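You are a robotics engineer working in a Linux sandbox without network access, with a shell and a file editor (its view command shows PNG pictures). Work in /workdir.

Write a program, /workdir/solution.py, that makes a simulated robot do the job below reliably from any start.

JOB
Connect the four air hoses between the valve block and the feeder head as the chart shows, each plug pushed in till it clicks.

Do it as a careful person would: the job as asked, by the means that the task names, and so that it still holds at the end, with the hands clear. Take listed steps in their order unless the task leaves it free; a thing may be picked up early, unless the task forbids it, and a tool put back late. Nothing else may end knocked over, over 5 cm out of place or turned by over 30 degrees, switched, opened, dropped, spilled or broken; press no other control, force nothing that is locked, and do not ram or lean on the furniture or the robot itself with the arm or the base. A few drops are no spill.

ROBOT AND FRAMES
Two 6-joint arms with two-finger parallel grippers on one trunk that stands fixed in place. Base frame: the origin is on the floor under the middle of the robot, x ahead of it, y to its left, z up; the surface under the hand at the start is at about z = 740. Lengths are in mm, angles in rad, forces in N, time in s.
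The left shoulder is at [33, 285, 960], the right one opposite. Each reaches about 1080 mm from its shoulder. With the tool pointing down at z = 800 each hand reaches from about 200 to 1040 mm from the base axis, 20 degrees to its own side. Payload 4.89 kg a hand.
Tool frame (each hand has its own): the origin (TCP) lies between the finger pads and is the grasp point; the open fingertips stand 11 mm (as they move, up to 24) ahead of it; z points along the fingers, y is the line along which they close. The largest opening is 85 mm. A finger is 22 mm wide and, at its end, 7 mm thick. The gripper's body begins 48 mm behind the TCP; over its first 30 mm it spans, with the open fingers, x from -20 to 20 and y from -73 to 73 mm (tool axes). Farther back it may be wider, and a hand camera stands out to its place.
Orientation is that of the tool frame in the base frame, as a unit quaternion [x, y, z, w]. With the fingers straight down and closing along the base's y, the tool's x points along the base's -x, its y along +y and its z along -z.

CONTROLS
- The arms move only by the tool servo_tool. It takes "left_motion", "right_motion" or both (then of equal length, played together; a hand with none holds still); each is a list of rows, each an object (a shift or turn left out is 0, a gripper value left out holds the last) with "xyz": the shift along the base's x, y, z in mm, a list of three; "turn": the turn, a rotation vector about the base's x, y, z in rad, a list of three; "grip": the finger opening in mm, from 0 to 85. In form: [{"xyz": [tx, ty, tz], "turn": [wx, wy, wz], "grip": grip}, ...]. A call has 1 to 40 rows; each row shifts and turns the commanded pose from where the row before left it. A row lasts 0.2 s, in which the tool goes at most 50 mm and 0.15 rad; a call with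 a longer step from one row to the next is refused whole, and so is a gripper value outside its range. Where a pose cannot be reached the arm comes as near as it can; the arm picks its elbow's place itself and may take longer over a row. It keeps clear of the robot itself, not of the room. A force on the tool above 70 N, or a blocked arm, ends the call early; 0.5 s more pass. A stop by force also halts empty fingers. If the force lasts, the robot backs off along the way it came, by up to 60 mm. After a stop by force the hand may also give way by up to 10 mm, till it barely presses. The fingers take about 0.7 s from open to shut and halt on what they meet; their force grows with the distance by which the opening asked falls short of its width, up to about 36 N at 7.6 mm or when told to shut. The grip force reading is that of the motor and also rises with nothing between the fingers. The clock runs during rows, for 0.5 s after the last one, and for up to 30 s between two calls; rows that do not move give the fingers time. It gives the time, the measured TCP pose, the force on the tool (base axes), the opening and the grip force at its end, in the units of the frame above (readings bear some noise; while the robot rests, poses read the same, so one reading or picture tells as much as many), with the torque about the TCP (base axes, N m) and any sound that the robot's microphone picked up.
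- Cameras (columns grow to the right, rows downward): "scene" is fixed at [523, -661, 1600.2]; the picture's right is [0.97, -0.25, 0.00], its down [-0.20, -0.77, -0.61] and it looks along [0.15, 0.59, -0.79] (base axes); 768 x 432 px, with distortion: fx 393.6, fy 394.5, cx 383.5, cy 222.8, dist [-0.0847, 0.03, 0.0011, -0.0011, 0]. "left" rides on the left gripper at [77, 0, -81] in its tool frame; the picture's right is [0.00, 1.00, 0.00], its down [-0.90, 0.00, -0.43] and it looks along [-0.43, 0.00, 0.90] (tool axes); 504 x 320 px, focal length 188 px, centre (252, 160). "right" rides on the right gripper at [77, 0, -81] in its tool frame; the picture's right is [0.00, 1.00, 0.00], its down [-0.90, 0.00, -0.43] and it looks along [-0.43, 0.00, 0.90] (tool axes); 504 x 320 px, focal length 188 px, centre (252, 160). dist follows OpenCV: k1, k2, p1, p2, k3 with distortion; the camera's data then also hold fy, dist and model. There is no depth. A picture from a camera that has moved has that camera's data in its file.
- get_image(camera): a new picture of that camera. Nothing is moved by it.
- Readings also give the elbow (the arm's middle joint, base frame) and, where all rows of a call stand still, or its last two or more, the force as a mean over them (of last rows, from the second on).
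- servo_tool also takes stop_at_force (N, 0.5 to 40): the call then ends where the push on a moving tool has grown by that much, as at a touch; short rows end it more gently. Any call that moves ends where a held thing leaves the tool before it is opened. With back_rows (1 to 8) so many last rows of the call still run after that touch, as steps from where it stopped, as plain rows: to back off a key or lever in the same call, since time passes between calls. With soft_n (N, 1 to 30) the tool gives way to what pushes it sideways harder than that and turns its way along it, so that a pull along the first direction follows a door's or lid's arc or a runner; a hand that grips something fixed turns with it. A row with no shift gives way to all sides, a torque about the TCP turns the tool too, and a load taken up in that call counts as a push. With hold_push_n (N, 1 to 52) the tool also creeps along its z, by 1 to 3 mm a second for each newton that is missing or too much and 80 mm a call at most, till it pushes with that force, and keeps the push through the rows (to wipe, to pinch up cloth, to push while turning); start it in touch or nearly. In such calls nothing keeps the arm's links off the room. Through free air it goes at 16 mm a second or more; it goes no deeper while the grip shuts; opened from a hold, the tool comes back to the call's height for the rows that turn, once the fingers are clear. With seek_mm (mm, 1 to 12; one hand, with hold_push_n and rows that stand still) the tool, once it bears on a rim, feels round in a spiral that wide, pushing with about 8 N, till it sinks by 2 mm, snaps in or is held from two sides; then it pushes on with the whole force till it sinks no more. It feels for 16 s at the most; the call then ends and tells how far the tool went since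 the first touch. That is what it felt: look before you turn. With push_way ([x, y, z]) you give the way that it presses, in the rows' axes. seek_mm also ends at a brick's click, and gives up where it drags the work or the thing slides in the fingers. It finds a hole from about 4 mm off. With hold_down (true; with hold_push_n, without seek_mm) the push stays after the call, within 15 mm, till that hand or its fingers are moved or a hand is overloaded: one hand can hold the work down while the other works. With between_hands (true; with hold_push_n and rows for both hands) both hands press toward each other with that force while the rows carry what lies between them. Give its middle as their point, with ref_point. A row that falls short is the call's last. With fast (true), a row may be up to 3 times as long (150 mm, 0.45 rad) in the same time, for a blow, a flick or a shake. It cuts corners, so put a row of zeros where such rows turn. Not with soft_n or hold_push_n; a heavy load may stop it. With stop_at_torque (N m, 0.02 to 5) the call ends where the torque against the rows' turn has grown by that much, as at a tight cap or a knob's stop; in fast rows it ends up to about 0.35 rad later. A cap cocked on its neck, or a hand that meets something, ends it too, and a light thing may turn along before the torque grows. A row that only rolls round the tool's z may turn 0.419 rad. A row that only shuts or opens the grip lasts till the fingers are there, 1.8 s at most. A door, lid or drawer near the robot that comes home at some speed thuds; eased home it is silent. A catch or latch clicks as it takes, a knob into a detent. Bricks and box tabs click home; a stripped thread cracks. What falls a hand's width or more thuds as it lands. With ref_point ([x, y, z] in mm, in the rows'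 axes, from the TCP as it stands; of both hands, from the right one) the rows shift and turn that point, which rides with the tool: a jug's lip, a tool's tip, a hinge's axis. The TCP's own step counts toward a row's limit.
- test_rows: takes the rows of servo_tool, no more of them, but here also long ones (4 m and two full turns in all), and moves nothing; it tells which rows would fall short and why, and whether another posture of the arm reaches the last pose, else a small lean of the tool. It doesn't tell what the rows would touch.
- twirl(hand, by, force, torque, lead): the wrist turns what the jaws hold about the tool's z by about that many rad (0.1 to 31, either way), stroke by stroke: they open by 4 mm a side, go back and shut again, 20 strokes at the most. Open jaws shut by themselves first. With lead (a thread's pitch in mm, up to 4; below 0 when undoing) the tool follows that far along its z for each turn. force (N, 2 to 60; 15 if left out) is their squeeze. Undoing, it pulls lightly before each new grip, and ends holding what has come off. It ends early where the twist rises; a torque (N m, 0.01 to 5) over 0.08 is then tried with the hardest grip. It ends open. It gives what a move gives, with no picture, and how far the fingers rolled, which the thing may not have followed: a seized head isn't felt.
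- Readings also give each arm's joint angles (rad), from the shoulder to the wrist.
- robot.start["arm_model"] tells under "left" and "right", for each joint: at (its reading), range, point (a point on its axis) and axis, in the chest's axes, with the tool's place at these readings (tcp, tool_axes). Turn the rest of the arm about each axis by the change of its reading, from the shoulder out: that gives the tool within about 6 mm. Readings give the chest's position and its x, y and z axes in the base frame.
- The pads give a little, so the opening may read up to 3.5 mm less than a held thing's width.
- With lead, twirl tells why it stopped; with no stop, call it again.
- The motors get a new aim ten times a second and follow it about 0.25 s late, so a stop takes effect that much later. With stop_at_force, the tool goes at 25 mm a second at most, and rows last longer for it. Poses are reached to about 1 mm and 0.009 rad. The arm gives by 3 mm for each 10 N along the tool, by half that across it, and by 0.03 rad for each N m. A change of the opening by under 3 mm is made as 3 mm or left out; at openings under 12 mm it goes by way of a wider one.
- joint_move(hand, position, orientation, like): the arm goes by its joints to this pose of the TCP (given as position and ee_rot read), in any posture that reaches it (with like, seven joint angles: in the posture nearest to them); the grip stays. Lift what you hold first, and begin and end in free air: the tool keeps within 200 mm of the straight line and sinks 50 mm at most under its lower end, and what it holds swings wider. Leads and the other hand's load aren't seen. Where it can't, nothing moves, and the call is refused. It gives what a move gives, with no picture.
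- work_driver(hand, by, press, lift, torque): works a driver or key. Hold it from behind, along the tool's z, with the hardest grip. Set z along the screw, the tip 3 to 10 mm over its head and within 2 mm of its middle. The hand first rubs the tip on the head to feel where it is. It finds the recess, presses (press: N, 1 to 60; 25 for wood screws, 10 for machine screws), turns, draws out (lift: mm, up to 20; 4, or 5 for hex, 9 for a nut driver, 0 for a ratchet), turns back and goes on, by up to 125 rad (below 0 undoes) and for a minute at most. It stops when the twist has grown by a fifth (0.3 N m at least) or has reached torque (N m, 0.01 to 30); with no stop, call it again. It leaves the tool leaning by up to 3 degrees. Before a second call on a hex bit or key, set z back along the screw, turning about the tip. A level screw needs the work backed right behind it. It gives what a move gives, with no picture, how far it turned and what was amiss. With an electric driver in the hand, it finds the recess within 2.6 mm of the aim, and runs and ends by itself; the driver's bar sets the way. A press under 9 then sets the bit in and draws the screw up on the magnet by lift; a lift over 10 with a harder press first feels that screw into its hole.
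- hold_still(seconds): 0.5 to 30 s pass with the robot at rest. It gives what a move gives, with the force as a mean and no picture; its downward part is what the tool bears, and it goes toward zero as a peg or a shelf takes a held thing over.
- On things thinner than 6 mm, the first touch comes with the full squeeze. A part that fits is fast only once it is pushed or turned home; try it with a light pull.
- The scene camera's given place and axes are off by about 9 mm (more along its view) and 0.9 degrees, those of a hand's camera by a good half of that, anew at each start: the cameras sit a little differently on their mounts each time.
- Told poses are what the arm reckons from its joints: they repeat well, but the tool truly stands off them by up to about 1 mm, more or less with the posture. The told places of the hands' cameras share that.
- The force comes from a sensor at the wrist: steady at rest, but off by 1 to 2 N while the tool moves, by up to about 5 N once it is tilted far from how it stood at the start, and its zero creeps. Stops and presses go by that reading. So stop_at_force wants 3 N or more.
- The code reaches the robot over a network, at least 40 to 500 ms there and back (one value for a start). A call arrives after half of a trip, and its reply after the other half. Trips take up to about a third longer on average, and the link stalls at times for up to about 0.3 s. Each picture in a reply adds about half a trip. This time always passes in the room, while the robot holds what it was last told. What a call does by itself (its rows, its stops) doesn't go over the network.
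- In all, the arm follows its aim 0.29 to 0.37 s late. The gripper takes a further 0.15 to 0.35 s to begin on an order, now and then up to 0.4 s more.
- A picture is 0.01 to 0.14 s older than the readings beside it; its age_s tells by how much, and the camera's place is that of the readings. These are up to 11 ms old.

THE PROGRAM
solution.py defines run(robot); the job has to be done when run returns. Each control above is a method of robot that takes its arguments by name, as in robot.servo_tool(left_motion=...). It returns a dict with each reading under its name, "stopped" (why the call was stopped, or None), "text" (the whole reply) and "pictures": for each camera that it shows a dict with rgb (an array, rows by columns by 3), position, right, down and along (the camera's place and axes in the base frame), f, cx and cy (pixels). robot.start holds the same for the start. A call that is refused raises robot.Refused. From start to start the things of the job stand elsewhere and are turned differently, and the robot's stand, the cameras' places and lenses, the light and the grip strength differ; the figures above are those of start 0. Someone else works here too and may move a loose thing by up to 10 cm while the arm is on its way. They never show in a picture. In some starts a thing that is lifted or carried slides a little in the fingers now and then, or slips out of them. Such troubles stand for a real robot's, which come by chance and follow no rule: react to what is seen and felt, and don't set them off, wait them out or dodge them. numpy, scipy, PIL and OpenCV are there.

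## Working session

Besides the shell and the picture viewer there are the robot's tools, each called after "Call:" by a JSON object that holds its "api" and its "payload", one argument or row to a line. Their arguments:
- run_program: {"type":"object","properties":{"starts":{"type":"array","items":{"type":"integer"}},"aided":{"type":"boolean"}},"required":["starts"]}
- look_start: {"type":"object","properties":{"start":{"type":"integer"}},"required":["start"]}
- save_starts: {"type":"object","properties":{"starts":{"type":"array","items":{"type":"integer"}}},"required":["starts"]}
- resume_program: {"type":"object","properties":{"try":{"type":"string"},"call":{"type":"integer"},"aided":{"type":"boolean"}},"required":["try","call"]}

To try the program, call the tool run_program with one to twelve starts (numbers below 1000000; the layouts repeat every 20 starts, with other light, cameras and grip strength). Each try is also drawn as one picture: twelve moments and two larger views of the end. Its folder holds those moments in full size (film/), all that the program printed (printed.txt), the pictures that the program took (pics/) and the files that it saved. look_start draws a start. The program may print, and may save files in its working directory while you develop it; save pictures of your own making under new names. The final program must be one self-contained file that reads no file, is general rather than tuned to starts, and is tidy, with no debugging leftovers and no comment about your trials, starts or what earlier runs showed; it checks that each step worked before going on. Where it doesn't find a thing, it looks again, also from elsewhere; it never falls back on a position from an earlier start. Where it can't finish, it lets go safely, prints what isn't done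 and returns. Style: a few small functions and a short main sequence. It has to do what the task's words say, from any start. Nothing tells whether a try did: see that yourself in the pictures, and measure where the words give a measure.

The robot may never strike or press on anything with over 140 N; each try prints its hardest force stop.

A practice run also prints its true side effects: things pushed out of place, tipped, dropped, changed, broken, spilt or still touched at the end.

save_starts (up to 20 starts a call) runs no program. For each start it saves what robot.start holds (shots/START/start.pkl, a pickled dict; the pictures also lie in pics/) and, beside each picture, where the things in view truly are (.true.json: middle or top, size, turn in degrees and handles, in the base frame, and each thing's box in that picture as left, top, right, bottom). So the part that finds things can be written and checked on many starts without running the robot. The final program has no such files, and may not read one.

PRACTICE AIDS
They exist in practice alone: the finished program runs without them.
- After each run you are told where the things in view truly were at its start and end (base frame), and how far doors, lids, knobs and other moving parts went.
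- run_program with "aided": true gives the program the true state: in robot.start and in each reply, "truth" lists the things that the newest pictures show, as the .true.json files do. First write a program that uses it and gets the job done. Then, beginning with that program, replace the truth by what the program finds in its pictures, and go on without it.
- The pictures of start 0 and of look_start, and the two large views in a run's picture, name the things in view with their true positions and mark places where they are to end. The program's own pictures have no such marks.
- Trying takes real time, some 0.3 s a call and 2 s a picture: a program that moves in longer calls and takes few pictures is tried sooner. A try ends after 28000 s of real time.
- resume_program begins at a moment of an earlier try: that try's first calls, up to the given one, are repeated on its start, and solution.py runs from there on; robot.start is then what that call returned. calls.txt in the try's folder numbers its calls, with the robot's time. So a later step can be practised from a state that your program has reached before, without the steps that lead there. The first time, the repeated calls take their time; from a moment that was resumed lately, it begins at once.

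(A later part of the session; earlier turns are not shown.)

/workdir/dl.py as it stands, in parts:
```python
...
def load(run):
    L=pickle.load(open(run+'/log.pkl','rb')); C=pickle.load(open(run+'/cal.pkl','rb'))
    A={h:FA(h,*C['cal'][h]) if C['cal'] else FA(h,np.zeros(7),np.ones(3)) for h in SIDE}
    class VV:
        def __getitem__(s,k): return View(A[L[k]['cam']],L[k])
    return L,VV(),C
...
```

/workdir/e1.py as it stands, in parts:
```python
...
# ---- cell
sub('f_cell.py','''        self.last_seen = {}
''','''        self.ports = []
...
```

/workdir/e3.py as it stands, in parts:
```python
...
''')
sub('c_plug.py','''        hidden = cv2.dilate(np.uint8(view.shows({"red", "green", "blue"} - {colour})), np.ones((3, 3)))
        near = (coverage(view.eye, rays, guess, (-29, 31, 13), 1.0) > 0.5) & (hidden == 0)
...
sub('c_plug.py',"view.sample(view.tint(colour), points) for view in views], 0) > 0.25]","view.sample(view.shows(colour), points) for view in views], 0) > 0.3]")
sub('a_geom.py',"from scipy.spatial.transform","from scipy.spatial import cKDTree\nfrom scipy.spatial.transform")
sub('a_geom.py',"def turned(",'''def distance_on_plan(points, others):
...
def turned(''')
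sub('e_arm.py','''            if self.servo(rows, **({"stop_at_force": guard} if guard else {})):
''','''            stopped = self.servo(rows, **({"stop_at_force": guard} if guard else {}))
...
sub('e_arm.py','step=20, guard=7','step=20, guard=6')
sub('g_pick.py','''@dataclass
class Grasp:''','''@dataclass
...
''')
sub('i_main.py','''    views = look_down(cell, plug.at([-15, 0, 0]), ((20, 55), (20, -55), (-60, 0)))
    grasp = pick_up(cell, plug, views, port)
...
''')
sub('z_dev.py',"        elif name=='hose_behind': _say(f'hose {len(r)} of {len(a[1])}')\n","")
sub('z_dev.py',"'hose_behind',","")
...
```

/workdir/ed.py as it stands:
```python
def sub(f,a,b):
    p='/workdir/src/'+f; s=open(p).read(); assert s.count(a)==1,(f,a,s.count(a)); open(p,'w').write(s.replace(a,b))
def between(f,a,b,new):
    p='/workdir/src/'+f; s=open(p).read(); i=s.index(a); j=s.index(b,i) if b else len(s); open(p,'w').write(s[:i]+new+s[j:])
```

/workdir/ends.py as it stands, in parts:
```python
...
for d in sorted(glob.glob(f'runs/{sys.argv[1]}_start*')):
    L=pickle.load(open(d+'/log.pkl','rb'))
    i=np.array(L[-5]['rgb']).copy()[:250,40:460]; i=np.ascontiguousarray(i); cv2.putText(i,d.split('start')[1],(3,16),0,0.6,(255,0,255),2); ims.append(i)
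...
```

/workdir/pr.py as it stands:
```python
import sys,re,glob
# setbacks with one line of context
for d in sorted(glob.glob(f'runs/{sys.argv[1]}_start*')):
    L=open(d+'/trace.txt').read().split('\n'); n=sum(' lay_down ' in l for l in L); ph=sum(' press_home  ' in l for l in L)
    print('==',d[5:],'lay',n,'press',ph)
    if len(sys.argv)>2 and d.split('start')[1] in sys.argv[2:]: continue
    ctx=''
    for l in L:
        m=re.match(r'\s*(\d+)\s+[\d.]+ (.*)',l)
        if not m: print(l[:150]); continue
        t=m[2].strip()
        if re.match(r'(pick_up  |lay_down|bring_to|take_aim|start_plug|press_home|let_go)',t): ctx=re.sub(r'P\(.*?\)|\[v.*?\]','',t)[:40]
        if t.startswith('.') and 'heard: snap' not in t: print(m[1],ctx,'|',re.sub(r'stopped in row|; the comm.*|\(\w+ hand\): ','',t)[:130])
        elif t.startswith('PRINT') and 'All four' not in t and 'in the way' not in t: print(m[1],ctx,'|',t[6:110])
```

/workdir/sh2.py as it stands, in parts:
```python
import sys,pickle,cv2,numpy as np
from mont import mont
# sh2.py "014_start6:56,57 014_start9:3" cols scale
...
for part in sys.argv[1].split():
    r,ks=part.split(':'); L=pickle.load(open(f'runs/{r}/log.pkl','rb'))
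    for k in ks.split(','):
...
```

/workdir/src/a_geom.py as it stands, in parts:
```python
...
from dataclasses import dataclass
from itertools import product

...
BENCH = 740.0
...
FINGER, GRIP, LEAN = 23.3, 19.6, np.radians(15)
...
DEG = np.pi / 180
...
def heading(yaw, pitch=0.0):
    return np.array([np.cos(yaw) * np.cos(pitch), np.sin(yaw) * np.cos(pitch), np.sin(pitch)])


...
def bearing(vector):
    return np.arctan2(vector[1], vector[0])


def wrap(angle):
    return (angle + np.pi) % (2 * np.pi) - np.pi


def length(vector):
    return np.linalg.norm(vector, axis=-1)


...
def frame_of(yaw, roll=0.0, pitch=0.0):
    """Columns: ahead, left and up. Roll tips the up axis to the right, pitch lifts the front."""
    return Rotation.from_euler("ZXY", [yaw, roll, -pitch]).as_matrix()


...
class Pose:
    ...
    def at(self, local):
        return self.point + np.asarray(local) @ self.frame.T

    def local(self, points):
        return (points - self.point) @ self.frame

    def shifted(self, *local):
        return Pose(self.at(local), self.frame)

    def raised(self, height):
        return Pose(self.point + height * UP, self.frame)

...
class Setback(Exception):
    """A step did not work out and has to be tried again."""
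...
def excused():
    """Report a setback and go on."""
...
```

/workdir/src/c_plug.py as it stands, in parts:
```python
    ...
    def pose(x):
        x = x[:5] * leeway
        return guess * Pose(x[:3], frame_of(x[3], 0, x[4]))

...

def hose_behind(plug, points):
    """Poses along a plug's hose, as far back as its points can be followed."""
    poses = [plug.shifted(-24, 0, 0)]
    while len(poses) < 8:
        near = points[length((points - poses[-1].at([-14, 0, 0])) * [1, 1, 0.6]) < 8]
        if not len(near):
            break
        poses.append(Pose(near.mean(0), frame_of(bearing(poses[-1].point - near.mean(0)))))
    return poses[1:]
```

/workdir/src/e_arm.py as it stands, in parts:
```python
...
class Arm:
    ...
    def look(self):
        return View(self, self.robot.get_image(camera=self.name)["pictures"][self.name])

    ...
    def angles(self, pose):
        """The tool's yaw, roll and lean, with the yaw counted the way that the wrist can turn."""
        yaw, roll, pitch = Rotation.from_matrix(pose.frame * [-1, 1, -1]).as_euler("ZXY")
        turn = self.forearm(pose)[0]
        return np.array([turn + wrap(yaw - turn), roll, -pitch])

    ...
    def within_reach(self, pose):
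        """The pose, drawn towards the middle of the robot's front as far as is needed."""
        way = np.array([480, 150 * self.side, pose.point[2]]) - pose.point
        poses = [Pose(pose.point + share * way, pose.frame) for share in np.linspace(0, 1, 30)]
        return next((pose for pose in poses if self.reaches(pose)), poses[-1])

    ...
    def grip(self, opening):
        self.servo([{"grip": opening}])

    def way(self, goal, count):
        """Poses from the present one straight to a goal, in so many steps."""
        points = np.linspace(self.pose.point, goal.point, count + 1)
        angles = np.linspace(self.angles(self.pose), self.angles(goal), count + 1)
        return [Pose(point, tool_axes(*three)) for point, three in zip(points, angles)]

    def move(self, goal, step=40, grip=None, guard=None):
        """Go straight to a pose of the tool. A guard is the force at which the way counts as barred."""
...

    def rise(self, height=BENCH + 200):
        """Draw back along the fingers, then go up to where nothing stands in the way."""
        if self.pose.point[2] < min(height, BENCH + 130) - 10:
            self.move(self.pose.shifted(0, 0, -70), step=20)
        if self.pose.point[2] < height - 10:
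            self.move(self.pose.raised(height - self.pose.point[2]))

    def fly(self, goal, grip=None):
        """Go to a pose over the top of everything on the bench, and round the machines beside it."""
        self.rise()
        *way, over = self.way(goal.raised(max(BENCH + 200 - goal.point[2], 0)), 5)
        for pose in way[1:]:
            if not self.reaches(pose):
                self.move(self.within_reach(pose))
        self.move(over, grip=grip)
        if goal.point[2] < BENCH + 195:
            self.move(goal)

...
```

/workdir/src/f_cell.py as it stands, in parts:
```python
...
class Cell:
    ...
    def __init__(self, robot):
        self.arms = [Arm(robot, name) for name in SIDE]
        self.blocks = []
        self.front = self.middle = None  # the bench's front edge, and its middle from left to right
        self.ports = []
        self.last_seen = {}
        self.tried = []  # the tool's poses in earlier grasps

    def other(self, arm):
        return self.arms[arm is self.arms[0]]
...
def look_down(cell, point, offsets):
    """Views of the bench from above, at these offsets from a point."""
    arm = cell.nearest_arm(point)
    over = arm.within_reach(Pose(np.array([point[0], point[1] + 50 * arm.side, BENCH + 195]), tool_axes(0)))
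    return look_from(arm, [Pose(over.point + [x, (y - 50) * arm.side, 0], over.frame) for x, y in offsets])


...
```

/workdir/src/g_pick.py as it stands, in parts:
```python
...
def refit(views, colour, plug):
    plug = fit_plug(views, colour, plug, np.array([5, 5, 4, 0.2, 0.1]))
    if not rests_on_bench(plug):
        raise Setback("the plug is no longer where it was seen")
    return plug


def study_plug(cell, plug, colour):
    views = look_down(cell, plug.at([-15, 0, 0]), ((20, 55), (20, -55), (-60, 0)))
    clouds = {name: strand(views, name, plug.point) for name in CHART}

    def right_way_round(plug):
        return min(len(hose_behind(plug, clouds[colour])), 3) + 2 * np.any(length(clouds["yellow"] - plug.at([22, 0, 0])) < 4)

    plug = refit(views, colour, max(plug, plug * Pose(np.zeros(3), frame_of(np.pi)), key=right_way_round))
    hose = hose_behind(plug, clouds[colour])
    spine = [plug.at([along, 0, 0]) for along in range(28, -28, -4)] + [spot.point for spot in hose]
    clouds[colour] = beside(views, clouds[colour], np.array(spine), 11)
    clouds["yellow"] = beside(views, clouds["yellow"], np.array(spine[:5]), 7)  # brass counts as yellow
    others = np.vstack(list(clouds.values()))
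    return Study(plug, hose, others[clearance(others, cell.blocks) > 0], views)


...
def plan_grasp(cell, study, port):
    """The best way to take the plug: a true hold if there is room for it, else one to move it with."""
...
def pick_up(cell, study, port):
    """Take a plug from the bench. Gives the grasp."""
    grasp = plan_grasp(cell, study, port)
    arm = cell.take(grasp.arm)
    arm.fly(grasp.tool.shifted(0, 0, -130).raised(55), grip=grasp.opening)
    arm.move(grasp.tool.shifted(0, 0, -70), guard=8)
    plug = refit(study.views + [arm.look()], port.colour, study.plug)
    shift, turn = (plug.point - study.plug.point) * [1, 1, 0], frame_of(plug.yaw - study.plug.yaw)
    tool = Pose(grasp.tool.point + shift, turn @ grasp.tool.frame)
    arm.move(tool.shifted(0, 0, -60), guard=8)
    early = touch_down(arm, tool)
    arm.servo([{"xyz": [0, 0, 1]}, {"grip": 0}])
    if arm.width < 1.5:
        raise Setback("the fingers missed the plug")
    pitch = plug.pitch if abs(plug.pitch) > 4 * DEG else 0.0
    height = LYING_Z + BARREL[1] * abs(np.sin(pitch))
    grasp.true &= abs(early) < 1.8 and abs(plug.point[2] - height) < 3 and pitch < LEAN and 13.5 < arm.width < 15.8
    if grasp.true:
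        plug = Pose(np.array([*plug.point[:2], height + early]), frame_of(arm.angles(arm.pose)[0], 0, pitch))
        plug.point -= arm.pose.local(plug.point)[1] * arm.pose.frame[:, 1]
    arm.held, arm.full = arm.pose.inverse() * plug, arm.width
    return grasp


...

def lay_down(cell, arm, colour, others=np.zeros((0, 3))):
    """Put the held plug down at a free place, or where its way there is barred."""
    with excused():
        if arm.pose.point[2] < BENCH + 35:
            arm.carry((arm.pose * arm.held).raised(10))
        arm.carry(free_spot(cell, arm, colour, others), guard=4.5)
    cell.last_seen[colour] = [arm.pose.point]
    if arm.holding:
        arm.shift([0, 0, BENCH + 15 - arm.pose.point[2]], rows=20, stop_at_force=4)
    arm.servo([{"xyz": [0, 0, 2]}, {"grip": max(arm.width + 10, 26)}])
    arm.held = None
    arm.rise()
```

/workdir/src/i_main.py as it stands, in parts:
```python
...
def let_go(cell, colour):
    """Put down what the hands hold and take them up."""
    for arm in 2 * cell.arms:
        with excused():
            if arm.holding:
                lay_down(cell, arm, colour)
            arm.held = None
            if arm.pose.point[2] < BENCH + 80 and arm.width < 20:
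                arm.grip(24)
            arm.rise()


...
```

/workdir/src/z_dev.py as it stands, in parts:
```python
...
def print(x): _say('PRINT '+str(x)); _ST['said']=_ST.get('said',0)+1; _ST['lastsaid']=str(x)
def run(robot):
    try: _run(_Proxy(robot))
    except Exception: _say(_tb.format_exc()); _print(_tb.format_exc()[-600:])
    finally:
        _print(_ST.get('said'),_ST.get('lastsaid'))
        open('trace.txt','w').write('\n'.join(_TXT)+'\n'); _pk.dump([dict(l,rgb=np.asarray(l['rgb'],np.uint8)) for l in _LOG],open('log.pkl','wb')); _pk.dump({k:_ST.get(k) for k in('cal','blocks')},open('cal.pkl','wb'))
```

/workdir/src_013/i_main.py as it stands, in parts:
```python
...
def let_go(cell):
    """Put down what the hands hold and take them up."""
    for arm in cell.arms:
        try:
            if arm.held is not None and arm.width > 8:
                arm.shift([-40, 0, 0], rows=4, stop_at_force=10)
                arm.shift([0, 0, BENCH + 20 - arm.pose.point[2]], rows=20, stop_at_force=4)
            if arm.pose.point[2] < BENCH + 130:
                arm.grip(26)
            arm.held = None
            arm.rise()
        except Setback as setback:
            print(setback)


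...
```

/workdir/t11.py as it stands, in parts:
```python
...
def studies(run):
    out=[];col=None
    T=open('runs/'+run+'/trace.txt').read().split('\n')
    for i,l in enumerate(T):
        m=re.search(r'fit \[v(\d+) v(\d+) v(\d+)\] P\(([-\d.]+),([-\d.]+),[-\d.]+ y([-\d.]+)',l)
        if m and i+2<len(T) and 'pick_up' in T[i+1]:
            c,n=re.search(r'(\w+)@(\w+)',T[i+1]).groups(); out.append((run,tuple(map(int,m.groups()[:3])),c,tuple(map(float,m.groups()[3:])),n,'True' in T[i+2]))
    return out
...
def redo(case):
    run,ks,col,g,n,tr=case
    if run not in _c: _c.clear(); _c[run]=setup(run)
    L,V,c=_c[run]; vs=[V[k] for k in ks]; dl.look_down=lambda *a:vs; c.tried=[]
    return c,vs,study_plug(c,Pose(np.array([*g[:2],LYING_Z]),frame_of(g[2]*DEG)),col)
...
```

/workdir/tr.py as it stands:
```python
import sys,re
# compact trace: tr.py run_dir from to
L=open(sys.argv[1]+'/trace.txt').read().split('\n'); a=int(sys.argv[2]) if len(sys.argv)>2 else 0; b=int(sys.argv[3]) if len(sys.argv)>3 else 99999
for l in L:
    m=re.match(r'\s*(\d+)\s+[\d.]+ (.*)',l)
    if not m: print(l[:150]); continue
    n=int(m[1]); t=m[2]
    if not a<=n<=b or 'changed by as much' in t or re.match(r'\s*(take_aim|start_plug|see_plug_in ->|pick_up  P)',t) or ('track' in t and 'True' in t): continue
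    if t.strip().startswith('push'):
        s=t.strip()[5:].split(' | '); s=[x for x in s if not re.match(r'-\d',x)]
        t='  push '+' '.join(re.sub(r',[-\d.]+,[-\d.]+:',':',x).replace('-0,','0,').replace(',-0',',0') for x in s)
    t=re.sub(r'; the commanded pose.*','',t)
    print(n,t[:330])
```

View /workdir/v/m.png

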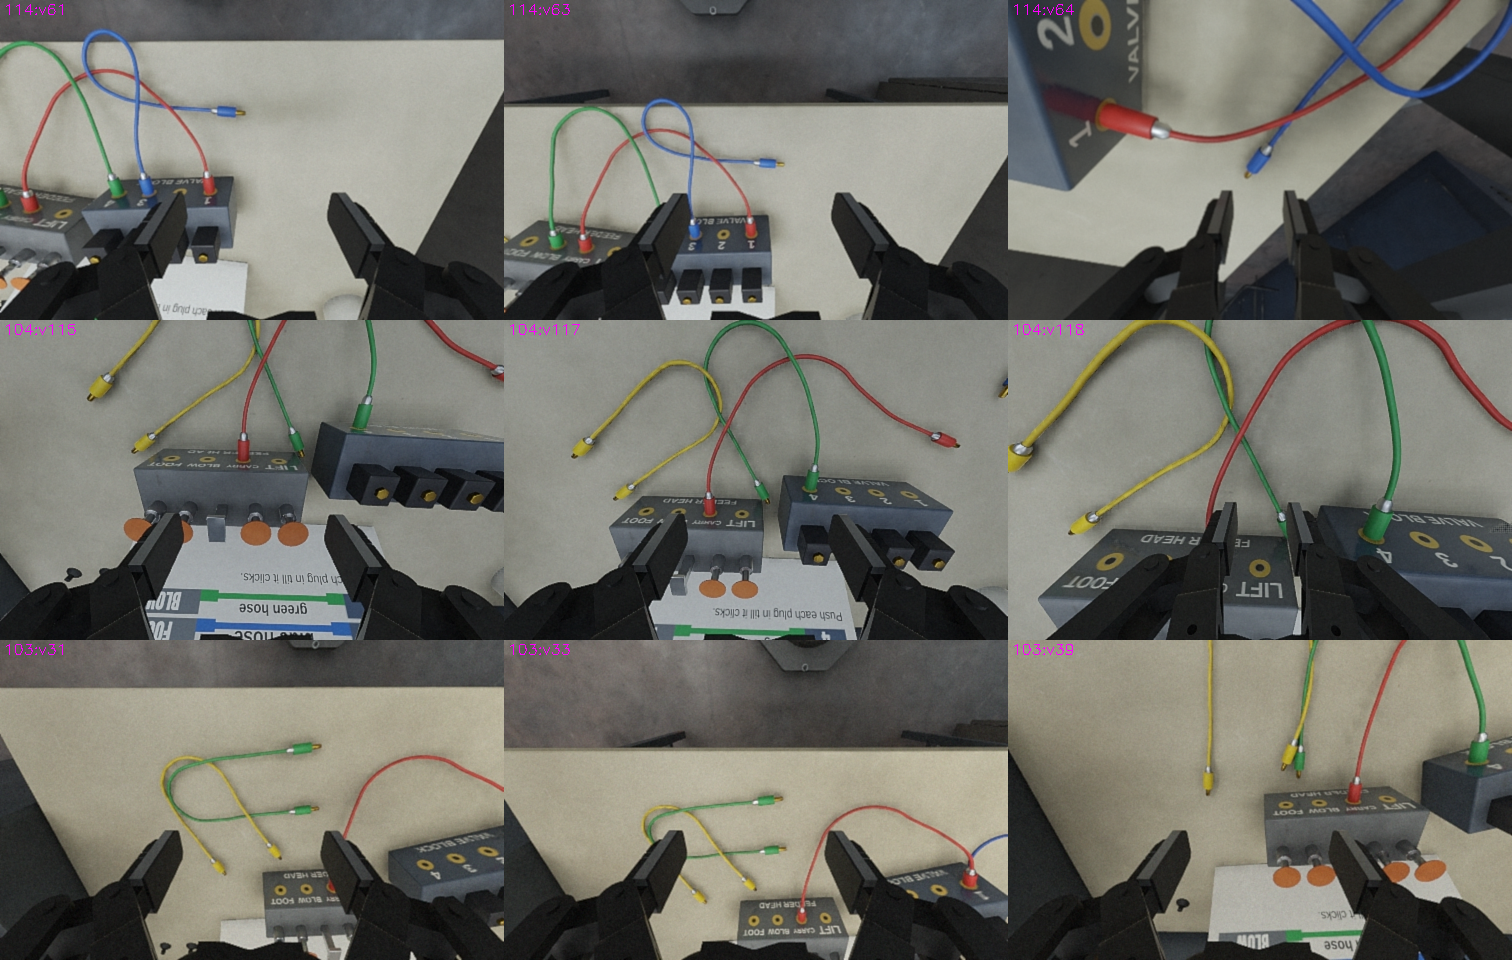

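```bash
cd /workdir && python3 - <<'E'
from ed import sub,between
between('c_plug.py','def hose_behind(',None,'''def hose_behind(plug, points):
    """Poses along a plug's hose, as far back as its points can be followed, also past where it is hidden."""
    poses = [plug.shifted(-24, 0, 0)]
    for _ in range(8):
        for step, reach in ((14, 8), (27, 10), (40, 12)):
            near = points[length((points - poses[-1].at([-step, 0, 0])) * [1, 1, 0.6]) < reach]
            if len(near):
                poses.append(Pose(near.mean(0), frame_of(bearing(poses[-1].point - near.mean(0)))))
                break
    return poses[1:]


''')
sub('g_pick.py','''    views = look_down(cell, plug.at([-15, 0, 0]), ((20, 55), (20, -55), (-60, 0)))
''','''    bearings = np.array([60, -60, 180]) * DEG + 0.7 * next(cell.studies)  # each study is made from other places
    views = look_down(cell, plug.at([-15, 0, 0]), [65 * heading(angle)[:2] - [10, 0] for angle in bearings])
''')
sub('g_pick.py','''        return min(len(hose_behind(plug, clouds[colour])), 3) + 2 * np.any(length(clouds["yellow"] - plug.at([22, 0, 0])) < 4)
''','''        hose = sum(length(spot.point - plug.point) < 70 for spot in hose_behind(plug, clouds[colour]))
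        return hose + 2 * np.any(length(clouds["yellow"] - plug.at([22, 0, 0])) < 4)
''')
sub('g_pick.py','''    plug = refit(study.views + [arm.look()], port.colour, study.plug)
''','''    plug = study.plug
    if length(plug.point - grasp.tool.at([0, 0, GRIP])) < 15:
        plug = refit(study.views + [arm.look()], port.colour, plug)
''')
sub('g_pick.py','''    arm.held = None
    arm.rise()
''','''    arm.held = None
    come_clear(arm)
''')
sub('g_pick.py','''def lay_down(''','''def come_clear(arm):
    """Take the empty hand up gently. If a hose has caught on it, work that off."""
    for way in ((0, 0, 0), (-50, 0, 30), (60, 0, 30), (0, 60, 30), (0, -60, 30)):
        with excused():
            arm.move(arm.pose.shifted(*way), guard=5)
            return arm.rise(BENCH + 250, guard=7)
    raise Setback("a hose has caught on the hand")


def lay_down(''')
between('e_arm.py','    def rise(','    def fly(','''    def rise(self, height=BENCH + 200, guard=None):
        """Draw back along the fingers, then go up to where nothing stands in the way."""
        if self.pose.point[2] < min(height, BENCH + 130) - 10:
            self.move(self.within_reach(self.pose.shifted(0, 0, -70)), step=20, guard=guard)
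        if self.pose.point[2] < height - 10:
            self.move(self.within_reach(self.pose.raised(height - self.pose.point[2])), guard=guard)

''')
sub('f_cell.py','''        self.tried = []  # the tool's poses in earlier grasps
''','''        self.tried = []  # the tool's poses in earlier grasps
        self.studies = count()
''')
sub('a_geom.py','from itertools import product','from itertools import count, product')
sub('e_arm.py','def way(self, goal, count):','def way(self, goal, steps):')
sub('e_arm.py','self.pose.point, goal.point, count + 1)','self.pose.point, goal.point, steps + 1)')
sub('e_arm.py','self.angles(goal), count + 1)','self.angles(goal), steps + 1)')
sub('i_main.py','''            if arm.pose.point[2] < BENCH + 80 and arm.width < 20:
                arm.grip(24)
            arm.rise()
''','''            if arm.pose.point[2] < BENCH + 130:
                arm.grip(max(arm.width, 24))
                come_clear(arm)
''')
sub('z_dev.py',"rgb=np.asarray(l['rgb'],np.uint8))","rgb=cv2.imencode('.jpg',np.asarray(l['rgb'],np.uint8),[cv2.IMWRITE_JPEG_QUALITY,97,cv2.IMWRITE_JPEG_SAMPLING_FACTOR,cv2.IMWRITE_JPEG_SAMPLING_FACTOR_444])[1])")
E
cat > lg.py <<'E'
import pickle,cv2
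def getlog(run):
    L=pickle.load(open(run+'/log.pkl','rb'))
    for l in L:
        if l['rgb'].ndim<3: l['rgb']=cv2.imdecode(l['rgb'],1)
    return L
E
sed -i "s/L=pickle.load(open(run+'\/log.pkl','rb'))/L=getlog(run)/; s/^from mont import mont/from mont import mont\nfrom lg import getlog/" dl.py
sed -i "s/L=pickle.load(open(f'runs\/{r}\/log.pkl','rb'))/L=getlog('runs\/'+r)/; s/^from mont import mont/from mont import mont\nfrom lg import getlog/" sh2.py
sed -i "s/L=pickle.load(open(d+'\/log.pkl','rb'))/L=getlog(d)/; s/^from mont import mont/from mont import mont\nfrom lg import getlog/" ends.py
python3 -c "
import cv2,numpy as np
print(cv2.imencode('.jpg',np.zeros((8,8,3),np.uint8),[cv2.IMWRITE_JPEG_QUALITY,97,cv2.IMWRITE_JPEG_SAMPLING_FACTOR,cv2.IMWRITE_JPEG_SAMPLING_FACTOR_444])[1].shape)"
cat > t12.py <<'E'
from t11 import *
import glob,pickle
for d in sorted(glob.glob('runs/015_start*')):
    run=d[5:]; S=studies(run); seen={}; line=''
    if '116' in run: continue
    for case in S:
        k=(case[2],case[4]); seen[k]=seen.get(k,0)+1
        if seen[k]>1: continue
        try:
            c,vs,st=redo(case); port=[p for p in c.ports if p.name==case[4]][0]
            for a,kk in zip(c.arms,([647.25, 721.52],[647.25, -673.27])): a.corner=np.array(kk)
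            g=plan_grasp(c,st,port); n=('T' if g.true else f'f{st.plug.local(g.tool.at([0,0,GRIP]))[0]:.0f}')+('FLIP' if abs(wrap(st.plug.yaw-case[3][2]*DEG))>1 else '')
        except Setback as e: n='X'
        line+=f' {case[2][0]}{case[1][0]}:{n}/{len(st.hose)}'
    print(run,line,flush=True)
E
./build.sh; time python3 t12.py
```

```text
(630,)
1220 solution.py
015_start103  r15:T/8 r23:T/8 g31:T/8 g39:f-126/6 b165:T/8 b181:T/8 y189:f-56/7 y203:T/8
015_start104  r15:T/8 r35:T/8 g107:T/8 g115:f-40/8 b177:T/8 b185:T/8 y197:T/8 y682:f-128/6
015_start107  r15:T/8 r25:T/8 g97:T/8 g105:T/8 b183:T/8 b193:T/8 y201:T/8
015_start108  r15:T/8 r23:f-41/8 g107:f-40/8 g121:T/8 b253:T/8 b261:T/8 y271:f-55/2
015_start111  r15:T/7 r23:T/8 g37:T/8 g45:T/8 b71:T/8 b83:f2/8 y105:T/4 y237:T/5
015_start112  r15:T/8 r25:T/8 g33:T/8 g47:f-85/8 b87:T/8 b95:T/8 y103:T/8
015_start113  r15:T/8 r23:T/8 g97:T/8 g105:T/8 b119:T/8 b127:T/8 y135:T/8
015_start114  r15:T/8 r23:T/8 g37:T/8 g45:T/8 b53:T/8 b61:T/7 y339:T/8
015_start115  r15:T/8 r25:T/8 g33:T/8 g41:T/8 b49:T/8 b63:T/8 y71:T/8
015_start117  r15:f-95/8 r35:f-1/7 g61:T/8 g81:T/8 b133:T/8 b141:T/8 y149:T/8 y163:T/8
015_start119  r15:T/8 r23:T/8 g31:T/8 g65:T/8 b91:T/8 b99:T/8 y107:T/8 y159:T/2
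real	1m40.478s
user	1m52.313s
sys	0m3.087s
```

Call:
{"api": "run_program", "payload": {
  "starts": [103,104,107,108,111,112,113,114,115,116,119,117],
  "aided": true
}}

```text
start 103: the program ran to its end; ended at 866 s after 499 calls; force stops 0; side effects: none; picture: runs/016_start103/film.png
truly, at the start (base frame, mm): red hose middle [581.0, 170.0, 746.0]; red plug middle [585.0, 29.0, 747.0], turned 156.0 degrees; red plug middle [493.0, 69.0, 747.0], turned 156.0 degrees; yellow hose middle [600.0, -339.0, 745.0]; yellow plug middle [692.0, -223.0, 748.0], turned -56.0 degrees; yellow plug middle [732.0, -329.0, 747.0], turned -60.0 degrees; blue hose middle [653.0, 264.0, 743.0]; blue plug middle [734.0, 375.0, 747.0], turned -57.0 degrees; blue plug middle [788.0, 291.0, 747.0], turned -57.0 degrees; green hose middle [574.0, -312.0, 745.0]; green plug middle [506.0, -191.0, 747.0], turned 8.0 degrees; green plug middle [606.0, -179.0, 747.0], turned 8.0 degrees; valve block middle [703.0, 98.0, 801.0], turned -72.0 degrees; feeder head middle [782.0, -142.0, 805.0], turned -86.0 degrees
truly, at the end (base frame, mm): red hose middle [579.0, -20.0, 763.0]; red plug middle [634.0, 147.0, 788.0], turned -71.0 degrees; red plug middle [730.0, -123.0, 788.0], turned -87.0 degrees; yellow hose middle [591.0, -19.0, 777.0]; yellow plug middle [726.0, -77.0, 788.0], turned -86.0 degrees; yellow plug middle [648.0, 104.0, 788.0], turned -71.0 degrees; blue hose middle [606.0, -99.0, 782.0]; blue plug middle [737.0, -214.0, 788.0], turned -87.0 degrees; blue plug middle [664.0, 60.0, 788.0], turned -71.0 degrees; green hose middle [588.0, -106.0, 763.0]; green plug middle [677.0, 16.0, 788.0], turned -71.0 degrees; green plug middle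 [734.0, -169.0, 788.0], turned -86.0 degrees
1 All four hoses are connected.

start 104: the program ran to its end; ended at 1224 s after 648 calls; force stops 0; side effects: none; picture: runs/016_start104/film.png
truly, at the start (base frame, mm): red hose middle [432.0, 212.0, 743.0]; red plug middle [514.0, 102.0, 747.0], turned -165.0 degrees; red plug middle [418.0, 75.0, 747.0], turned -165.0 degrees; yellow hose middle [669.0, -282.0, 745.0]; yellow plug middle [806.0, -300.0, 747.0], turned -118.0 degrees; yellow plug middle [758.0, -387.0, 747.0], turned -120.0 degrees; blue hose middle [409.0, 402.0, 743.0]; blue plug middle [546.0, 410.0, 747.0], turned -108.0 degrees; blue plug middle [516.0, 316.0, 747.0], turned -108.0 degrees; green hose middle [569.0, -217.0, 745.0]; green plug middle [508.0, -93.0, 747.0], turned 5.0 degrees; green plug middle [607.0, -84.0, 747.0], turned 4.0 degrees; valve block middle [697.0, 132.0, 801.0], turned -93.0 degrees; feeder head middle [734.0, -97.0, 805.0], turned -91.0 degrees; rubber sucker middle [970.0, -375.0, 749.0], turned -90.0 degrees; rubber sucker middle [970.0, -445.0, 749.0], turned -90.0 degrees
truly, at the end (base frame, mm): red hose middle [561.0, 53.0, 763.0]; red plug middle [651.0, 203.0, 788.0], turned -91.0 degrees; red plug middle [683.0, -73.0, 787.0], turned -91.0 degrees; yellow hose middle [560.0, 27.0, 771.0]; yellow plug middle [684.0, -27.0, 788.0], turned -91.0 degrees; yellow plug middle [650.0, 157.0, 788.0], turned -92.0 degrees; blue hose middle [568.0, -19.0, 773.0]; blue plug middle [682.0, -164.0, 788.0], turned -93.0 degrees; blue plug middle [648.0, 111.0, 788.0], turned -91.0 degrees; green hose middle [553.0, -9.0, 764.0]; green plug middle [647.0, 65.0, 788.0], turned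 -92.0 degrees; green plug middle [683.0, -118.0, 788.0], turned -93.0 degrees
2 All four hoses are connected.

start 107: the program ran to its end; ended at 1075 s after 601 calls; force stops 0; side effects: none; picture: runs/016_start107/film.png
truly, at the start (base frame, mm): red hose middle [594.0, 232.0, 743.0]; red plug middle [561.0, 98.0, 747.0], turned 145.0 degrees; red plug middle [479.0, 156.0, 747.0], turned 145.0 degrees; yellow hose middle [511.0, -303.0, 746.0]; yellow plug middle [644.0, -279.0, 747.0], turned -105.0 degrees; yellow plug middle [626.0, -394.0, 747.0], turned -109.0 degrees; blue hose middle [568.0, 375.0, 743.0]; blue plug middle [700.0, 417.0, 747.0], turned -93.0 degrees; blue plug middle [694.0, 317.0, 747.0], turned -93.0 degrees; green hose middle [469.0, -258.0, 743.0]; green plug middle [446.0, -125.0, 747.0], turned -11.0 degrees; green plug middle [553.0, -141.0, 747.0], turned -18.0 degrees; feeder head middle [688.0, -88.0, 805.0], turned -118.0 degrees; valve block middle [701.0, 155.0, 801.0], turned -98.0 degrees
truly, at the end (base frame, mm): red hose middle [551.0, 113.0, 763.0]; red plug middle [663.0, 231.0, 788.0], turned -98.0 degrees; red plug middle [654.0, -44.0, 788.0], turned -118.0 degrees; yellow hose middle [566.0, 94.0, 780.0]; yellow plug middle [675.0, -3.0, 788.0], turned -118.0 degrees; yellow plug middle [657.0, 186.0, 788.0], turned -99.0 degrees; blue hose middle [538.0, 28.0, 782.0]; blue plug middle [611.0, -125.0, 788.0], turned -119.0 degrees; blue plug middle [649.0, 140.0, 788.0], turned -98.0 degrees; green hose middle [518.0, 31.0, 763.0]; green plug middle [641.0, 95.0, 788.0], turned -99.0 degrees; green plug middle [632.0, -85.0, 788.0], turned -117.0 degrees
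1 All four hoses are connected.

start 108: the program ran to its end; ended at 1526 s after 729 calls; force stops 0; side effects: none; picture: runs/016_start108/film.png
truly, at the start (base frame, mm): red hose middle [568.0, 291.0, 743.0]; red plug middle [627.0, 166.0, 747.0], turned -176.0 degrees; red plug middle [527.0, 159.0, 747.0], turned -176.0 degrees; yellow hose middle [744.0, -250.0, 745.0]; yellow plug middle [875.0, -207.0, 747.0], turned -92.0 degrees; yellow plug middle [870.0, -306.0, 747.0], turned -92.0 degrees; blue hose middle [622.0, 520.0, 743.0]; blue plug middle [760.0, 521.0, 747.0], turned -111.0 degrees; blue plug middle [724.0, 427.0, 747.0], turned -111.0 degrees; green hose middle [640.0, -152.0, 745.0]; green plug middle [572.0, -32.0, 747.0], turned 9.0 degrees; green plug middle [671.0, -17.0, 747.0], turned 7.0 degrees; valve block middle [711.0, 245.0, 801.0], turned -88.0 degrees; feeder head middle [759.0, 19.0, 805.0], turned -83.0 degrees
truly, at the end (base frame, mm): red hose middle [579.0, 153.0, 761.0]; red plug middle [658.0, 312.0, 788.0], turned -87.0 degrees; red plug middle [705.0, 36.0, 788.0], turned -84.0 degrees; yellow hose middle [581.0, 151.0, 770.0]; yellow plug middle [660.0, 266.0, 788.0], turned -88.0 degrees; yellow plug middle [700.0, 82.0, 788.0], turned -85.0 degrees; blue hose middle [597.0, 71.0, 779.0]; blue plug middle [716.0, -55.0, 788.0], turned -84.0 degrees; blue plug middle [660.0, 221.0, 788.0], turned -88.0 degrees; green hose middle [578.0, 104.0, 761.0]; green plug middle [663.0, 175.0, 788.0], turned -89.0 degrees; green plug middle [710.0, -10.0, 788.0], turned -84.0 degrees
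7 All four hoses are connected.

start 111: the program ran to its end; ended at 933 s after 471 calls; force stops 0; side effects: none; picture: runs/016_start111/film.png
truly, at the start (base frame, mm): red hose middle [588.0, 260.0, 745.0]; red plug middle [640.0, 133.0, 747.0], turned 179.0 degrees; red plug middle [540.0, 130.0, 748.0], turned 177.0 degrees; yellow hose middle [725.0, -200.0, 786.0]; yellow plug middle [842.0, -198.0, 747.0], turned -113.0 degrees; yellow plug middle [801.0, -292.0, 748.0], turned -117.0 degrees; blue hose middle [573.0, 266.0, 745.0]; blue plug middle [657.0, 378.0, 748.0], turned -56.0 degrees; blue plug middle [711.0, 286.0, 748.0], turned -61.0 degrees; green hose middle [560.0, -268.0, 743.0]; green plug middle [507.0, -140.0, 747.0], turned 1.0 degrees; green plug middle [607.0, -138.0, 747.0], turned 1.0 degrees; feeder head middle [715.0, -76.0, 805.0], turned -94.0 degrees; valve block middle [734.0, 151.0, 801.0], turned -94.0 degrees
truly, at the end (base frame, mm): red hose middle [568.0, 93.0, 762.0]; red plug middle [689.0, 222.0, 788.0], turned -92.0 degrees; red plug middle [665.0, -50.0, 788.0], turned -95.0 degrees; yellow hose middle [585.0, 106.0, 791.0]; yellow plug middle [668.0, -4.0, 788.0], turned -94.0 degrees; yellow plug middle [687.0, 176.0, 788.0], turned -93.0 degrees; blue hose middle [592.0, -2.0, 779.0]; blue plug middle [660.0, -141.0, 788.0], turned 84.0 degrees; blue plug middle [684.0, 130.0, 788.0], turned 88.0 degrees; green hose middle [551.0, 2.0, 762.0]; green plug middle [680.0, 84.0, 788.0], turned -93.0 degrees; green plug middle [664.0, -96.0, 788.0], turned -94.0 degrees
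1 All four hoses are connected.

start 112: the program ran to its end; ended at 1240 s after 642 calls; force stops 0; side effects: none; picture: runs/016_start112/film.png
truly, at the start (base frame, mm): red hose middle [576.0, 166.0, 743.0]; red plug middle [614.0, 33.0, 747.0], turned 175.0 degrees; red plug middle [514.0, 42.0, 747.0], turned 175.0 degrees; yellow hose middle [617.0, -429.0, 743.0]; yellow plug middle [699.0, -318.0, 747.0], turned -58.0 degrees; yellow plug middle [752.0, -402.0, 747.0], turned -58.0 degrees; blue hose middle [679.0, 342.0, 743.0]; blue plug middle [796.0, 415.0, 747.0], turned -79.0 degrees; blue plug middle [814.0, 317.0, 747.0], turned -79.0 degrees; green hose middle [556.0, -306.0, 743.0]; green plug middle [510.0, -176.0, 747.0], turned -2.0 degrees; green plug middle [610.0, -179.0, 747.0], turned -2.0 degrees; valve block middle [745.0, 78.0, 801.0], turned -94.0 degrees
truly, at the end (base frame, mm): red hose middle [604.0, 9.0, 763.0]; red plug middle [699.0, 150.0, 788.0], turned -93.0 degrees; red plug middle [724.0, -124.0, 788.0], turned -88.0 degrees; yellow hose middle [602.0, -1.0, 787.0]; yellow plug middle [721.0, -78.0, 788.0], turned -87.0 degrees; yellow plug middle [696.0, 104.0, 788.0], turned -93.0 degrees; blue hose middle [611.0, -84.0, 780.0]; blue plug middle [729.0, -216.0, 788.0], turned -88.0 degrees; blue plug middle [693.0, 58.0, 788.0], turned -92.0 degrees; green hose middle [588.0, -87.0, 763.0]; green plug middle [689.0, 13.0, 788.0], turned -93.0 degrees; green plug middle [727.0, -170.0, 788.0], turned -87.0 degrees
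2 All four hoses are connected.

start 113: the program ran to its end; ended at 887 s after 468 calls; force stops 0; side effects: none; picture: runs/016_start113/film.png
truly, at the start (base frame, mm): red hose middle [674.0, 221.0, 743.0]; red plug middle [688.0, 92.0, 747.0], turned 163.0 degrees; red plug middle [592.0, 121.0, 747.0], turned 163.0 degrees; yellow hose middle [636.0, -315.0, 743.0]; yellow plug middle [761.0, -258.0, 747.0], turned -87.0 degrees; yellow plug middle [767.0, -358.0, 747.0], turned -87.0 degrees; blue hose middle [601.0, 335.0, 743.0]; blue plug middle [728.0, 389.0, 747.0], turned -88.0 degrees; blue plug middle [731.0, 289.0, 747.0], turned -88.0 degrees; green hose middle [529.0, -96.0, 743.0]; green plug middle [534.0, 42.0, 747.0], turned -23.0 degrees; green plug middle [626.0, 3.0, 747.0], turned -23.0 degrees; valve block middle [816.0, 127.0, 801.0], turned -101.0 degrees; feeder head middle [821.0, -103.0, 805.0], turned -101.0 degrees
truly, at the end (base frame, mm): red hose middle [674.0, 75.0, 760.0]; red plug middle [779.0, 203.0, 788.0], turned -99.0 degrees; red plug middle [776.0, -70.0, 788.0], turned -102.0 degrees; yellow hose middle [673.0, 69.0, 776.0]; yellow plug middle [783.0, -25.0, 788.0], turned -101.0 degrees; yellow plug middle [771.0, 158.0, 788.0], turned -99.0 degrees; blue hose middle [661.0, -14.0, 777.0]; blue plug middle [758.0, -161.0, 788.0], turned -102.0 degrees; blue plug middle [763.0, 113.0, 788.0], turned -99.0 degrees; green hose middle [640.0, -14.0, 762.0]; green plug middle [754.0, 68.0, 788.0], turned -100.0 degrees; green plug middle [767.0, -116.0, 788.0], turned -101.0 degrees
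1 All four hoses are connected.

start 114: the program ran to its end; ended at 819 s after 492 calls; force stops 0; side effects: none; picture: runs/016_start114/film.png
truly, at the start (base frame, mm): red hose middle [556.0, 185.0, 746.0]; red plug middle [634.0, 66.0, 747.0], turned -163.0 degrees; red plug middle [543.0, 56.0, 747.0], turned -164.0 degrees; yellow hose middle [720.0, -403.0, 743.0]; yellow plug middle [801.0, -292.0, 747.0], turned -57.0 degrees; yellow plug middle [855.0, -376.0, 747.0], turned -57.0 degrees; blue hose middle [561.0, 324.0, 745.0]; blue plug middle [685.0, 395.0, 747.0], turned -82.0 degrees; blue plug middle [687.0, 299.0, 748.0], turned -75.0 degrees; green hose middle [511.0, -229.0, 743.0]; green plug middle [530.0, -92.0, 747.0], turned -29.0 degrees; green plug middle [617.0, -141.0, 747.0], turned -29.0 degrees; valve block middle [719.0, 97.0, 801.0], turned -88.0 degrees
truly, at the end (base frame, mm): red hose middle [598.0, -9.0, 770.0]; red plug middle [667.0, 164.0, 788.0], turned -86.0 degrees; red plug middle [704.0, -119.0, 788.0], turned -101.0 degrees; yellow hose middle [586.0, 2.0, 795.0]; yellow plug middle [713.0, -74.0, 788.0], turned -101.0 degrees; yellow plug middle [669.0, 118.0, 787.0], turned -87.0 degrees; blue hose middle [608.0, -59.0, 783.0]; blue plug middle [685.0, -208.0, 788.0], turned 76.0 degrees; blue plug middle [670.0, 72.0, 788.0], turned 93.0 degrees; green hose middle [571.0, -96.0, 761.0]; green plug middle [672.0, 26.0, 788.0], turned -88.0 degrees; green plug middle [694.0, -164.0, 788.0], turned -101.0 degrees
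1 All four hoses are connected.

start 115: the program ran to its end; ended at 1054 s after 552 calls; force stops 0; side effects: none; picture: runs/016_start115/film.png
truly, at the start (base frame, mm): red hose middle [471.0, 215.0, 743.0]; red plug middle [568.0, 118.0, 747.0], turned -156.0 degrees; red plug middle [477.0, 77.0, 747.0], turned -156.0 degrees; yellow hose middle [553.0, -339.0, 743.0]; yellow plug middle [670.0, -266.0, 747.0], turned -79.0 degrees; yellow plug middle [689.0, -364.0, 747.0], turned -79.0 degrees; blue hose middle [675.0, 411.0, 743.0]; blue plug middle [809.0, 381.0, 747.0], turned -124.0 degrees; blue plug middle [753.0, 298.0, 747.0], turned -124.0 degrees; green hose middle [552.0, -232.0, 746.0]; green plug middle [490.0, -137.0, 747.0], turned 24.0 degrees; green plug middle [581.0, -96.0, 747.0], turned 24.0 degrees; valve block middle [754.0, 149.0, 801.0], turned -102.0 degrees; feeder head middle [712.0, -78.0, 805.0], turned -92.0 degrees; hose chart middle [940.0, 115.0, 873.0], turned -87.0 degrees
truly, at the end (base frame, mm): red hose middle [589.0, 103.0, 763.0]; red plug middle [722.0, 226.0, 788.0], turned -102.0 degrees; red plug middle [664.0, -53.0, 788.0], turned -94.0 degrees; yellow hose middle [586.0, 103.0, 780.0]; yellow plug middle [666.0, -7.0, 788.0], turned -94.0 degrees; yellow plug middle [712.0, 182.0, 788.0], turned -102.0 degrees; blue hose middle [582.0, 13.0, 778.0]; blue plug middle [658.0, -144.0, 788.0], turned -94.0 degrees; blue plug middle [702.0, 137.0, 788.0], turned -102.0 degrees; green hose middle [572.0, 36.0, 763.0]; green plug middle [692.0, 92.0, 788.0], turned -102.0 degrees; green plug middle [661.0, -99.0, 788.0], turned -94.0 degrees
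2 All four hoses are connected.

start 116: the program ran to its end; ended at 874 s after 517 calls; force stops 0; side effects: none; picture: runs/016_start116/film.png
truly, at the start (base frame, mm): red hose middle [596.0, 55.0, 743.0]; red plug middle [663.0, -73.0, 747.0], turned 176.0 degrees; red plug middle [563.0, -66.0, 747.0], turned 176.0 degrees; yellow hose middle [490.0, -390.0, 743.0]; yellow plug middle [614.0, -329.0, 747.0], turned -85.0 degrees; yellow plug middle [622.0, -429.0, 747.0], turned -85.0 degrees; blue hose middle [566.0, 384.0, 743.0]; blue plug middle [703.0, 400.0, 747.0], turned -105.0 degrees; blue plug middle [678.0, 304.0, 747.0], turned -105.0 degrees; green hose middle [617.0, -293.0, 745.0]; green plug middle [532.0, -205.0, 747.0], turned 35.0 degrees; green plug middle [614.0, -148.0, 747.0], turned 35.0 degrees; feeder head middle [754.0, -145.0, 805.0], turned -100.0 degrees; valve block middle [691.0, 83.0, 801.0], turned -88.0 degrees
truly, at the end (base frame, mm): red hose middle [567.0, -5.0, 764.0]; red plug middle [637.0, 150.0, 788.0], turned -87.0 degrees; yellow hose middle [580.0, -5.0, 778.0]; yellow plug middle [716.0, -68.0, 788.0], turned -101.0 degrees; yellow plug middle [638.0, 104.0, 788.0], turned -88.0 degrees; blue hose middle [570.0, -79.0, 783.0]; blue plug middle [691.0, -204.0, 788.0], turned -102.0 degrees; blue plug middle [640.0, 58.0, 788.0], turned -87.0 degrees; green hose middle [553.0, -59.0, 764.0]; green plug middle [642.0, 12.0, 788.0], turned -87.0 degrees
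2 All four hoses are connected.

start 119: the program ran to its end; ended at 2749 s after 1326 calls; force stops 0; side effects: none; picture: runs/016_start119/film.png
truly, at the start (base frame, mm): red hose middle [607.0, 250.0, 743.0]; red plug middle [631.0, 114.0, 747.0], turned 169.0 degrees; red plug middle [532.0, 134.0, 747.0], turned 169.0 degrees; yellow hose middle [523.0, -162.0, 745.0]; yellow plug middle [657.0, -202.0, 747.0], turned -128.0 degrees; yellow plug middle [592.0, -280.0, 748.0], turned -128.0 degrees; blue hose middle [684.0, 349.0, 745.0]; blue plug middle [816.0, 388.0, 747.0], turned -93.0 degrees; blue plug middle [808.0, 298.0, 747.0], turned -93.0 degrees; green hose middle [504.0, -149.0, 746.0]; green plug middle [545.0, -25.0, 748.0], turned -39.0 degrees; green plug middle [604.0, -59.0, 748.0], turned -27.0 degrees; feeder head middle [770.0, -98.0, 805.0], turned -100.0 degrees; valve block middle [773.0, 135.0, 801.0], turned -91.0 degrees
truly, at the end (base frame, mm): red hose middle [614.0, 73.0, 763.0]; red plug middle [725.0, 205.0, 788.0], turned -91.0 degrees; red plug middle [724.0, -68.0, 788.0], turned -100.0 degrees; yellow hose middle [614.0, 37.0, 780.0]; yellow plug middle [730.0, -23.0, 788.0], turned -98.0 degrees; yellow plug middle [723.0, 159.0, 788.0], turned -91.0 degrees; blue hose middle [625.0, -8.0, 778.0]; blue plug middle [706.0, -157.0, 788.0], turned -102.0 degrees; blue plug middle [721.0, 113.0, 788.0], turned -90.0 degrees; green hose middle [601.0, 6.0, 766.0]; green plug middle [720.0, 67.0, 788.0], turned -91.0 degrees; green plug middle [717.0, -113.0, 788.0], turned -100.0 degrees
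42 Not done: blue hose at FOOT

start 117: the program ran to its end; ended at 1148 s after 663 calls; force stops 0; side effects: none; picture: runs/016_start117/film.png
truly, at the start (base frame, mm): red hose middle [560.0, 157.0, 743.0]; red plug middle [583.0, 21.0, 747.0], turned 168.0 degrees; red plug middle [485.0, 41.0, 747.0], turned 168.0 degrees; yellow hose middle [561.0, -275.0, 743.0]; yellow plug middle [693.0, -236.0, 747.0], turned -95.0 degrees; yellow plug middle [685.0, -336.0, 747.0], turned -95.0 degrees; blue hose middle [539.0, 353.0, 743.0]; blue plug middle [662.0, 415.0, 747.0], turned -84.0 degrees; blue plug middle [672.0, 315.0, 747.0], turned -84.0 degrees; green hose middle [522.0, -6.0, 743.0]; green plug middle [480.0, 117.0, 747.0], turned 5.0 degrees; green plug middle [580.0, 126.0, 747.0], turned 5.0 degrees; valve block middle [677.0, 179.0, 801.0], turned -72.0 degrees; feeder head middle [701.0, -45.0, 805.0], turned -93.0 degrees
truly, at the end (base frame, mm): red hose middle [517.0, 85.0, 762.0]; red plug middle [607.0, 229.0, 788.0], turned -72.0 degrees; red plug middle [651.0, -19.0, 788.0], turned -93.0 degrees; yellow hose middle [532.0, 90.0, 769.0]; yellow plug middle [653.0, 26.0, 788.0], turned -93.0 degrees; yellow plug middle [621.0, 186.0, 787.0], turned -73.0 degrees; blue hose middle [542.0, 10.0, 784.0]; blue plug middle [648.0, -111.0, 788.0], turned -94.0 degrees; blue plug middle [635.0, 141.0, 788.0], turned -71.0 degrees; green hose middle [549.0, 21.0, 769.0]; green plug middle [649.0, 97.0, 787.0], turned -71.0 degrees; green plug middle [649.0, -65.0, 788.0], turned -94.0 degrees
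5 All four hoses are connected.
```

```bash
cd /workdir && python3 pr.py 016 119 | cut -c1-190; python3 tr.py runs/016_start119 | grep -n -E "connect|PRINT|inspect|start_plug|press_home" | head -24 | cut -c1-150
```

```text
== 016_start103 lay 1 press 2

== 016_start104 lay 2 press 3
49 bring_to  right red@CARRY | . right [415.0, 84.5, 831.6] F[-0.3, 0.1, -0.4] w0.0  4 the held thing left the tool
50 bring_to  right red@CARRY | red hose: stopped in row 4 (right hand): the held thing left the tool; the commanded pose is now the mea

== 016_start107 lay 1 press 5

== 016_start108 lay 4 press 2
189 lay_down  right green arr | . right [642.2, 35.3, 774.4] F[2.5, -1.3, -0.8] w4.0  1 GUARD
190 lay_down  right green arr | stopped in row 1 (right hand): the force on the tool changed by as much as was asked; the commanded pose
459 pick_up   yellow@2 | . left [652.4, -29.1, 791.0] F[-1.6, 1.3, 3.5] w36.0  5 GUARD
460 pick_up   yellow@2 | yellow hose: stopped in row 5 (left hand): the force on the tool changed by as much as was asked; the co
494 pick_up   yellow@2 | . left [645.3, -16.4, 783.7] F[-1.1, 3.0, 5.7] w26.7  5 GUARD
495 pick_up   yellow@2 | yellow hose: stopped in row 5 (left hand): the force on the tool changed by as much as was asked; the co
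530 pick_up   yellow@2 | yellow hose: the fingers missed the plug
569 lay_down  left yellow arr | . left [652.1, -21.4, 778.4] F[2.1, 3.8, 3.2] w4.0  1 GUARD
570 lay_down  left yellow arr | stopped in row 1 (left hand): the force on the tool changed by as much as was asked; the commanded pose 
594 pick_up   yellow@2 | yellow hose: the fingers missed the plug

== 016_start111 lay 0 press 2

== 016_start112 lay 0 press 4
562 bring_to  right yellow@2 | . right [687.3, -302.8, 805.4] F[1.0, 1.0, 0.6] w0.0  3 the held thing left the tool
563 bring_to  right yellow@2 | yellow hose: stopped in row 3 (right hand): the held thing left the tool; the commanded pose is now the 

== 016_start113 lay 0 press 2

== 016_start114 lay 0 press 2

== 016_start115 lay 0 press 3
395 bring_to  right yellow@LIFT | . right [659.1, -267.2, 803.1] F[0.6, 0.1, 0.3] w0.0  2 the held thing left the tool
396 bring_to  right yellow@LIFT | yellow hose: stopped in row 2 (right hand): the held thing left the tool; the commanded pose is now the 

== 016_start116 lay 1 press 1
135 lay_down  left red arr | . left [531.3, 65.6, 939.7] F[0.2, 0.0, 0.4] w85.2 heard: thud
245 bring_to  right green@BLOW | . right [632.4, -136.9, 797.6] F[0.4, -1.7, -0.6] w0.0  2 the held thing left the tool
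246 bring_to  right green@BLOW | green hose: stopped in row 2 (right hand): the held thing left the tool; the commanded pose is now the m

== 016_start117 lay 5 press 1
120 bring_to  left red@1 | . left [635.8, 41.9, 784.0] F[-0.4, 1.9, 0.7] w14.8  2 GUARD
121 bring_to  left red@1 | red hose: stopped in row 2 (left hand): the force on the tool changed by as much as was asked; the comma
250 pick_up   green@BLOW | green hose: the fingers missed the plug
287 pick_up   green@BLOW | green hose: the fingers missed the plug
326 lay_down  right green arr | . right [566.4, 70.5, 780.2] F[2.0, 0.4, 1.1] w4.0  2 GUARD
327 lay_down  right green arr | stopped in row 2 (right hand): the force on the tool changed by as much as was asked; the commanded pose

== 016_start119 lay 1 press 41
2:28 connect  red
16:53  PRINT red hose: the port does not show clearly
20:65  inspect B(733.0,136.5,787.8 y-1.4) set()
21:72  inspect B(730.5,-90.9,787.4 y-9.6) set()
43:162 connect  green
65:256  press_home  green@BLOW
69:287 connect  blue
93:392  press_home  blue@FOOT
96:398   !! press_home: the port does not show clearly
97:398  PRINT blue hose: the port does not show clearly
99:405  inspect B(733.2,136.4,787.9 y-1.4) {0, 2, 3}
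100:412  inspect B(731.6,-91.6,787.5 y-8.8) {1, 2, 3}
101:412  press_home  blue@FOOT
104:418   !! press_home: the port does not show clearly
105:418  PRINT blue hose: the port does not show clearly
107:425  inspect B(733.2,136.3,787.9 y-1.4) {0, 2, 3}
108:432  inspect B(731.5,-91.8,787.5 y-8.8) {1, 2, 3}
109:432  press_home  blue@FOOT
112:438   !! press_home: the port does not show clearly
113:438  PRINT blue hose: the port does not show clearly
115:445  inspect B(733.3,136.3,787.8 y-1.3) {0, 2, 3}
116:452  inspect B(731.6,-91.7,787.6 y-8.9) {1, 2, 3}
117:452  press_home  blue@FOOT
120:458   !! press_home: the port does not show clearly
```

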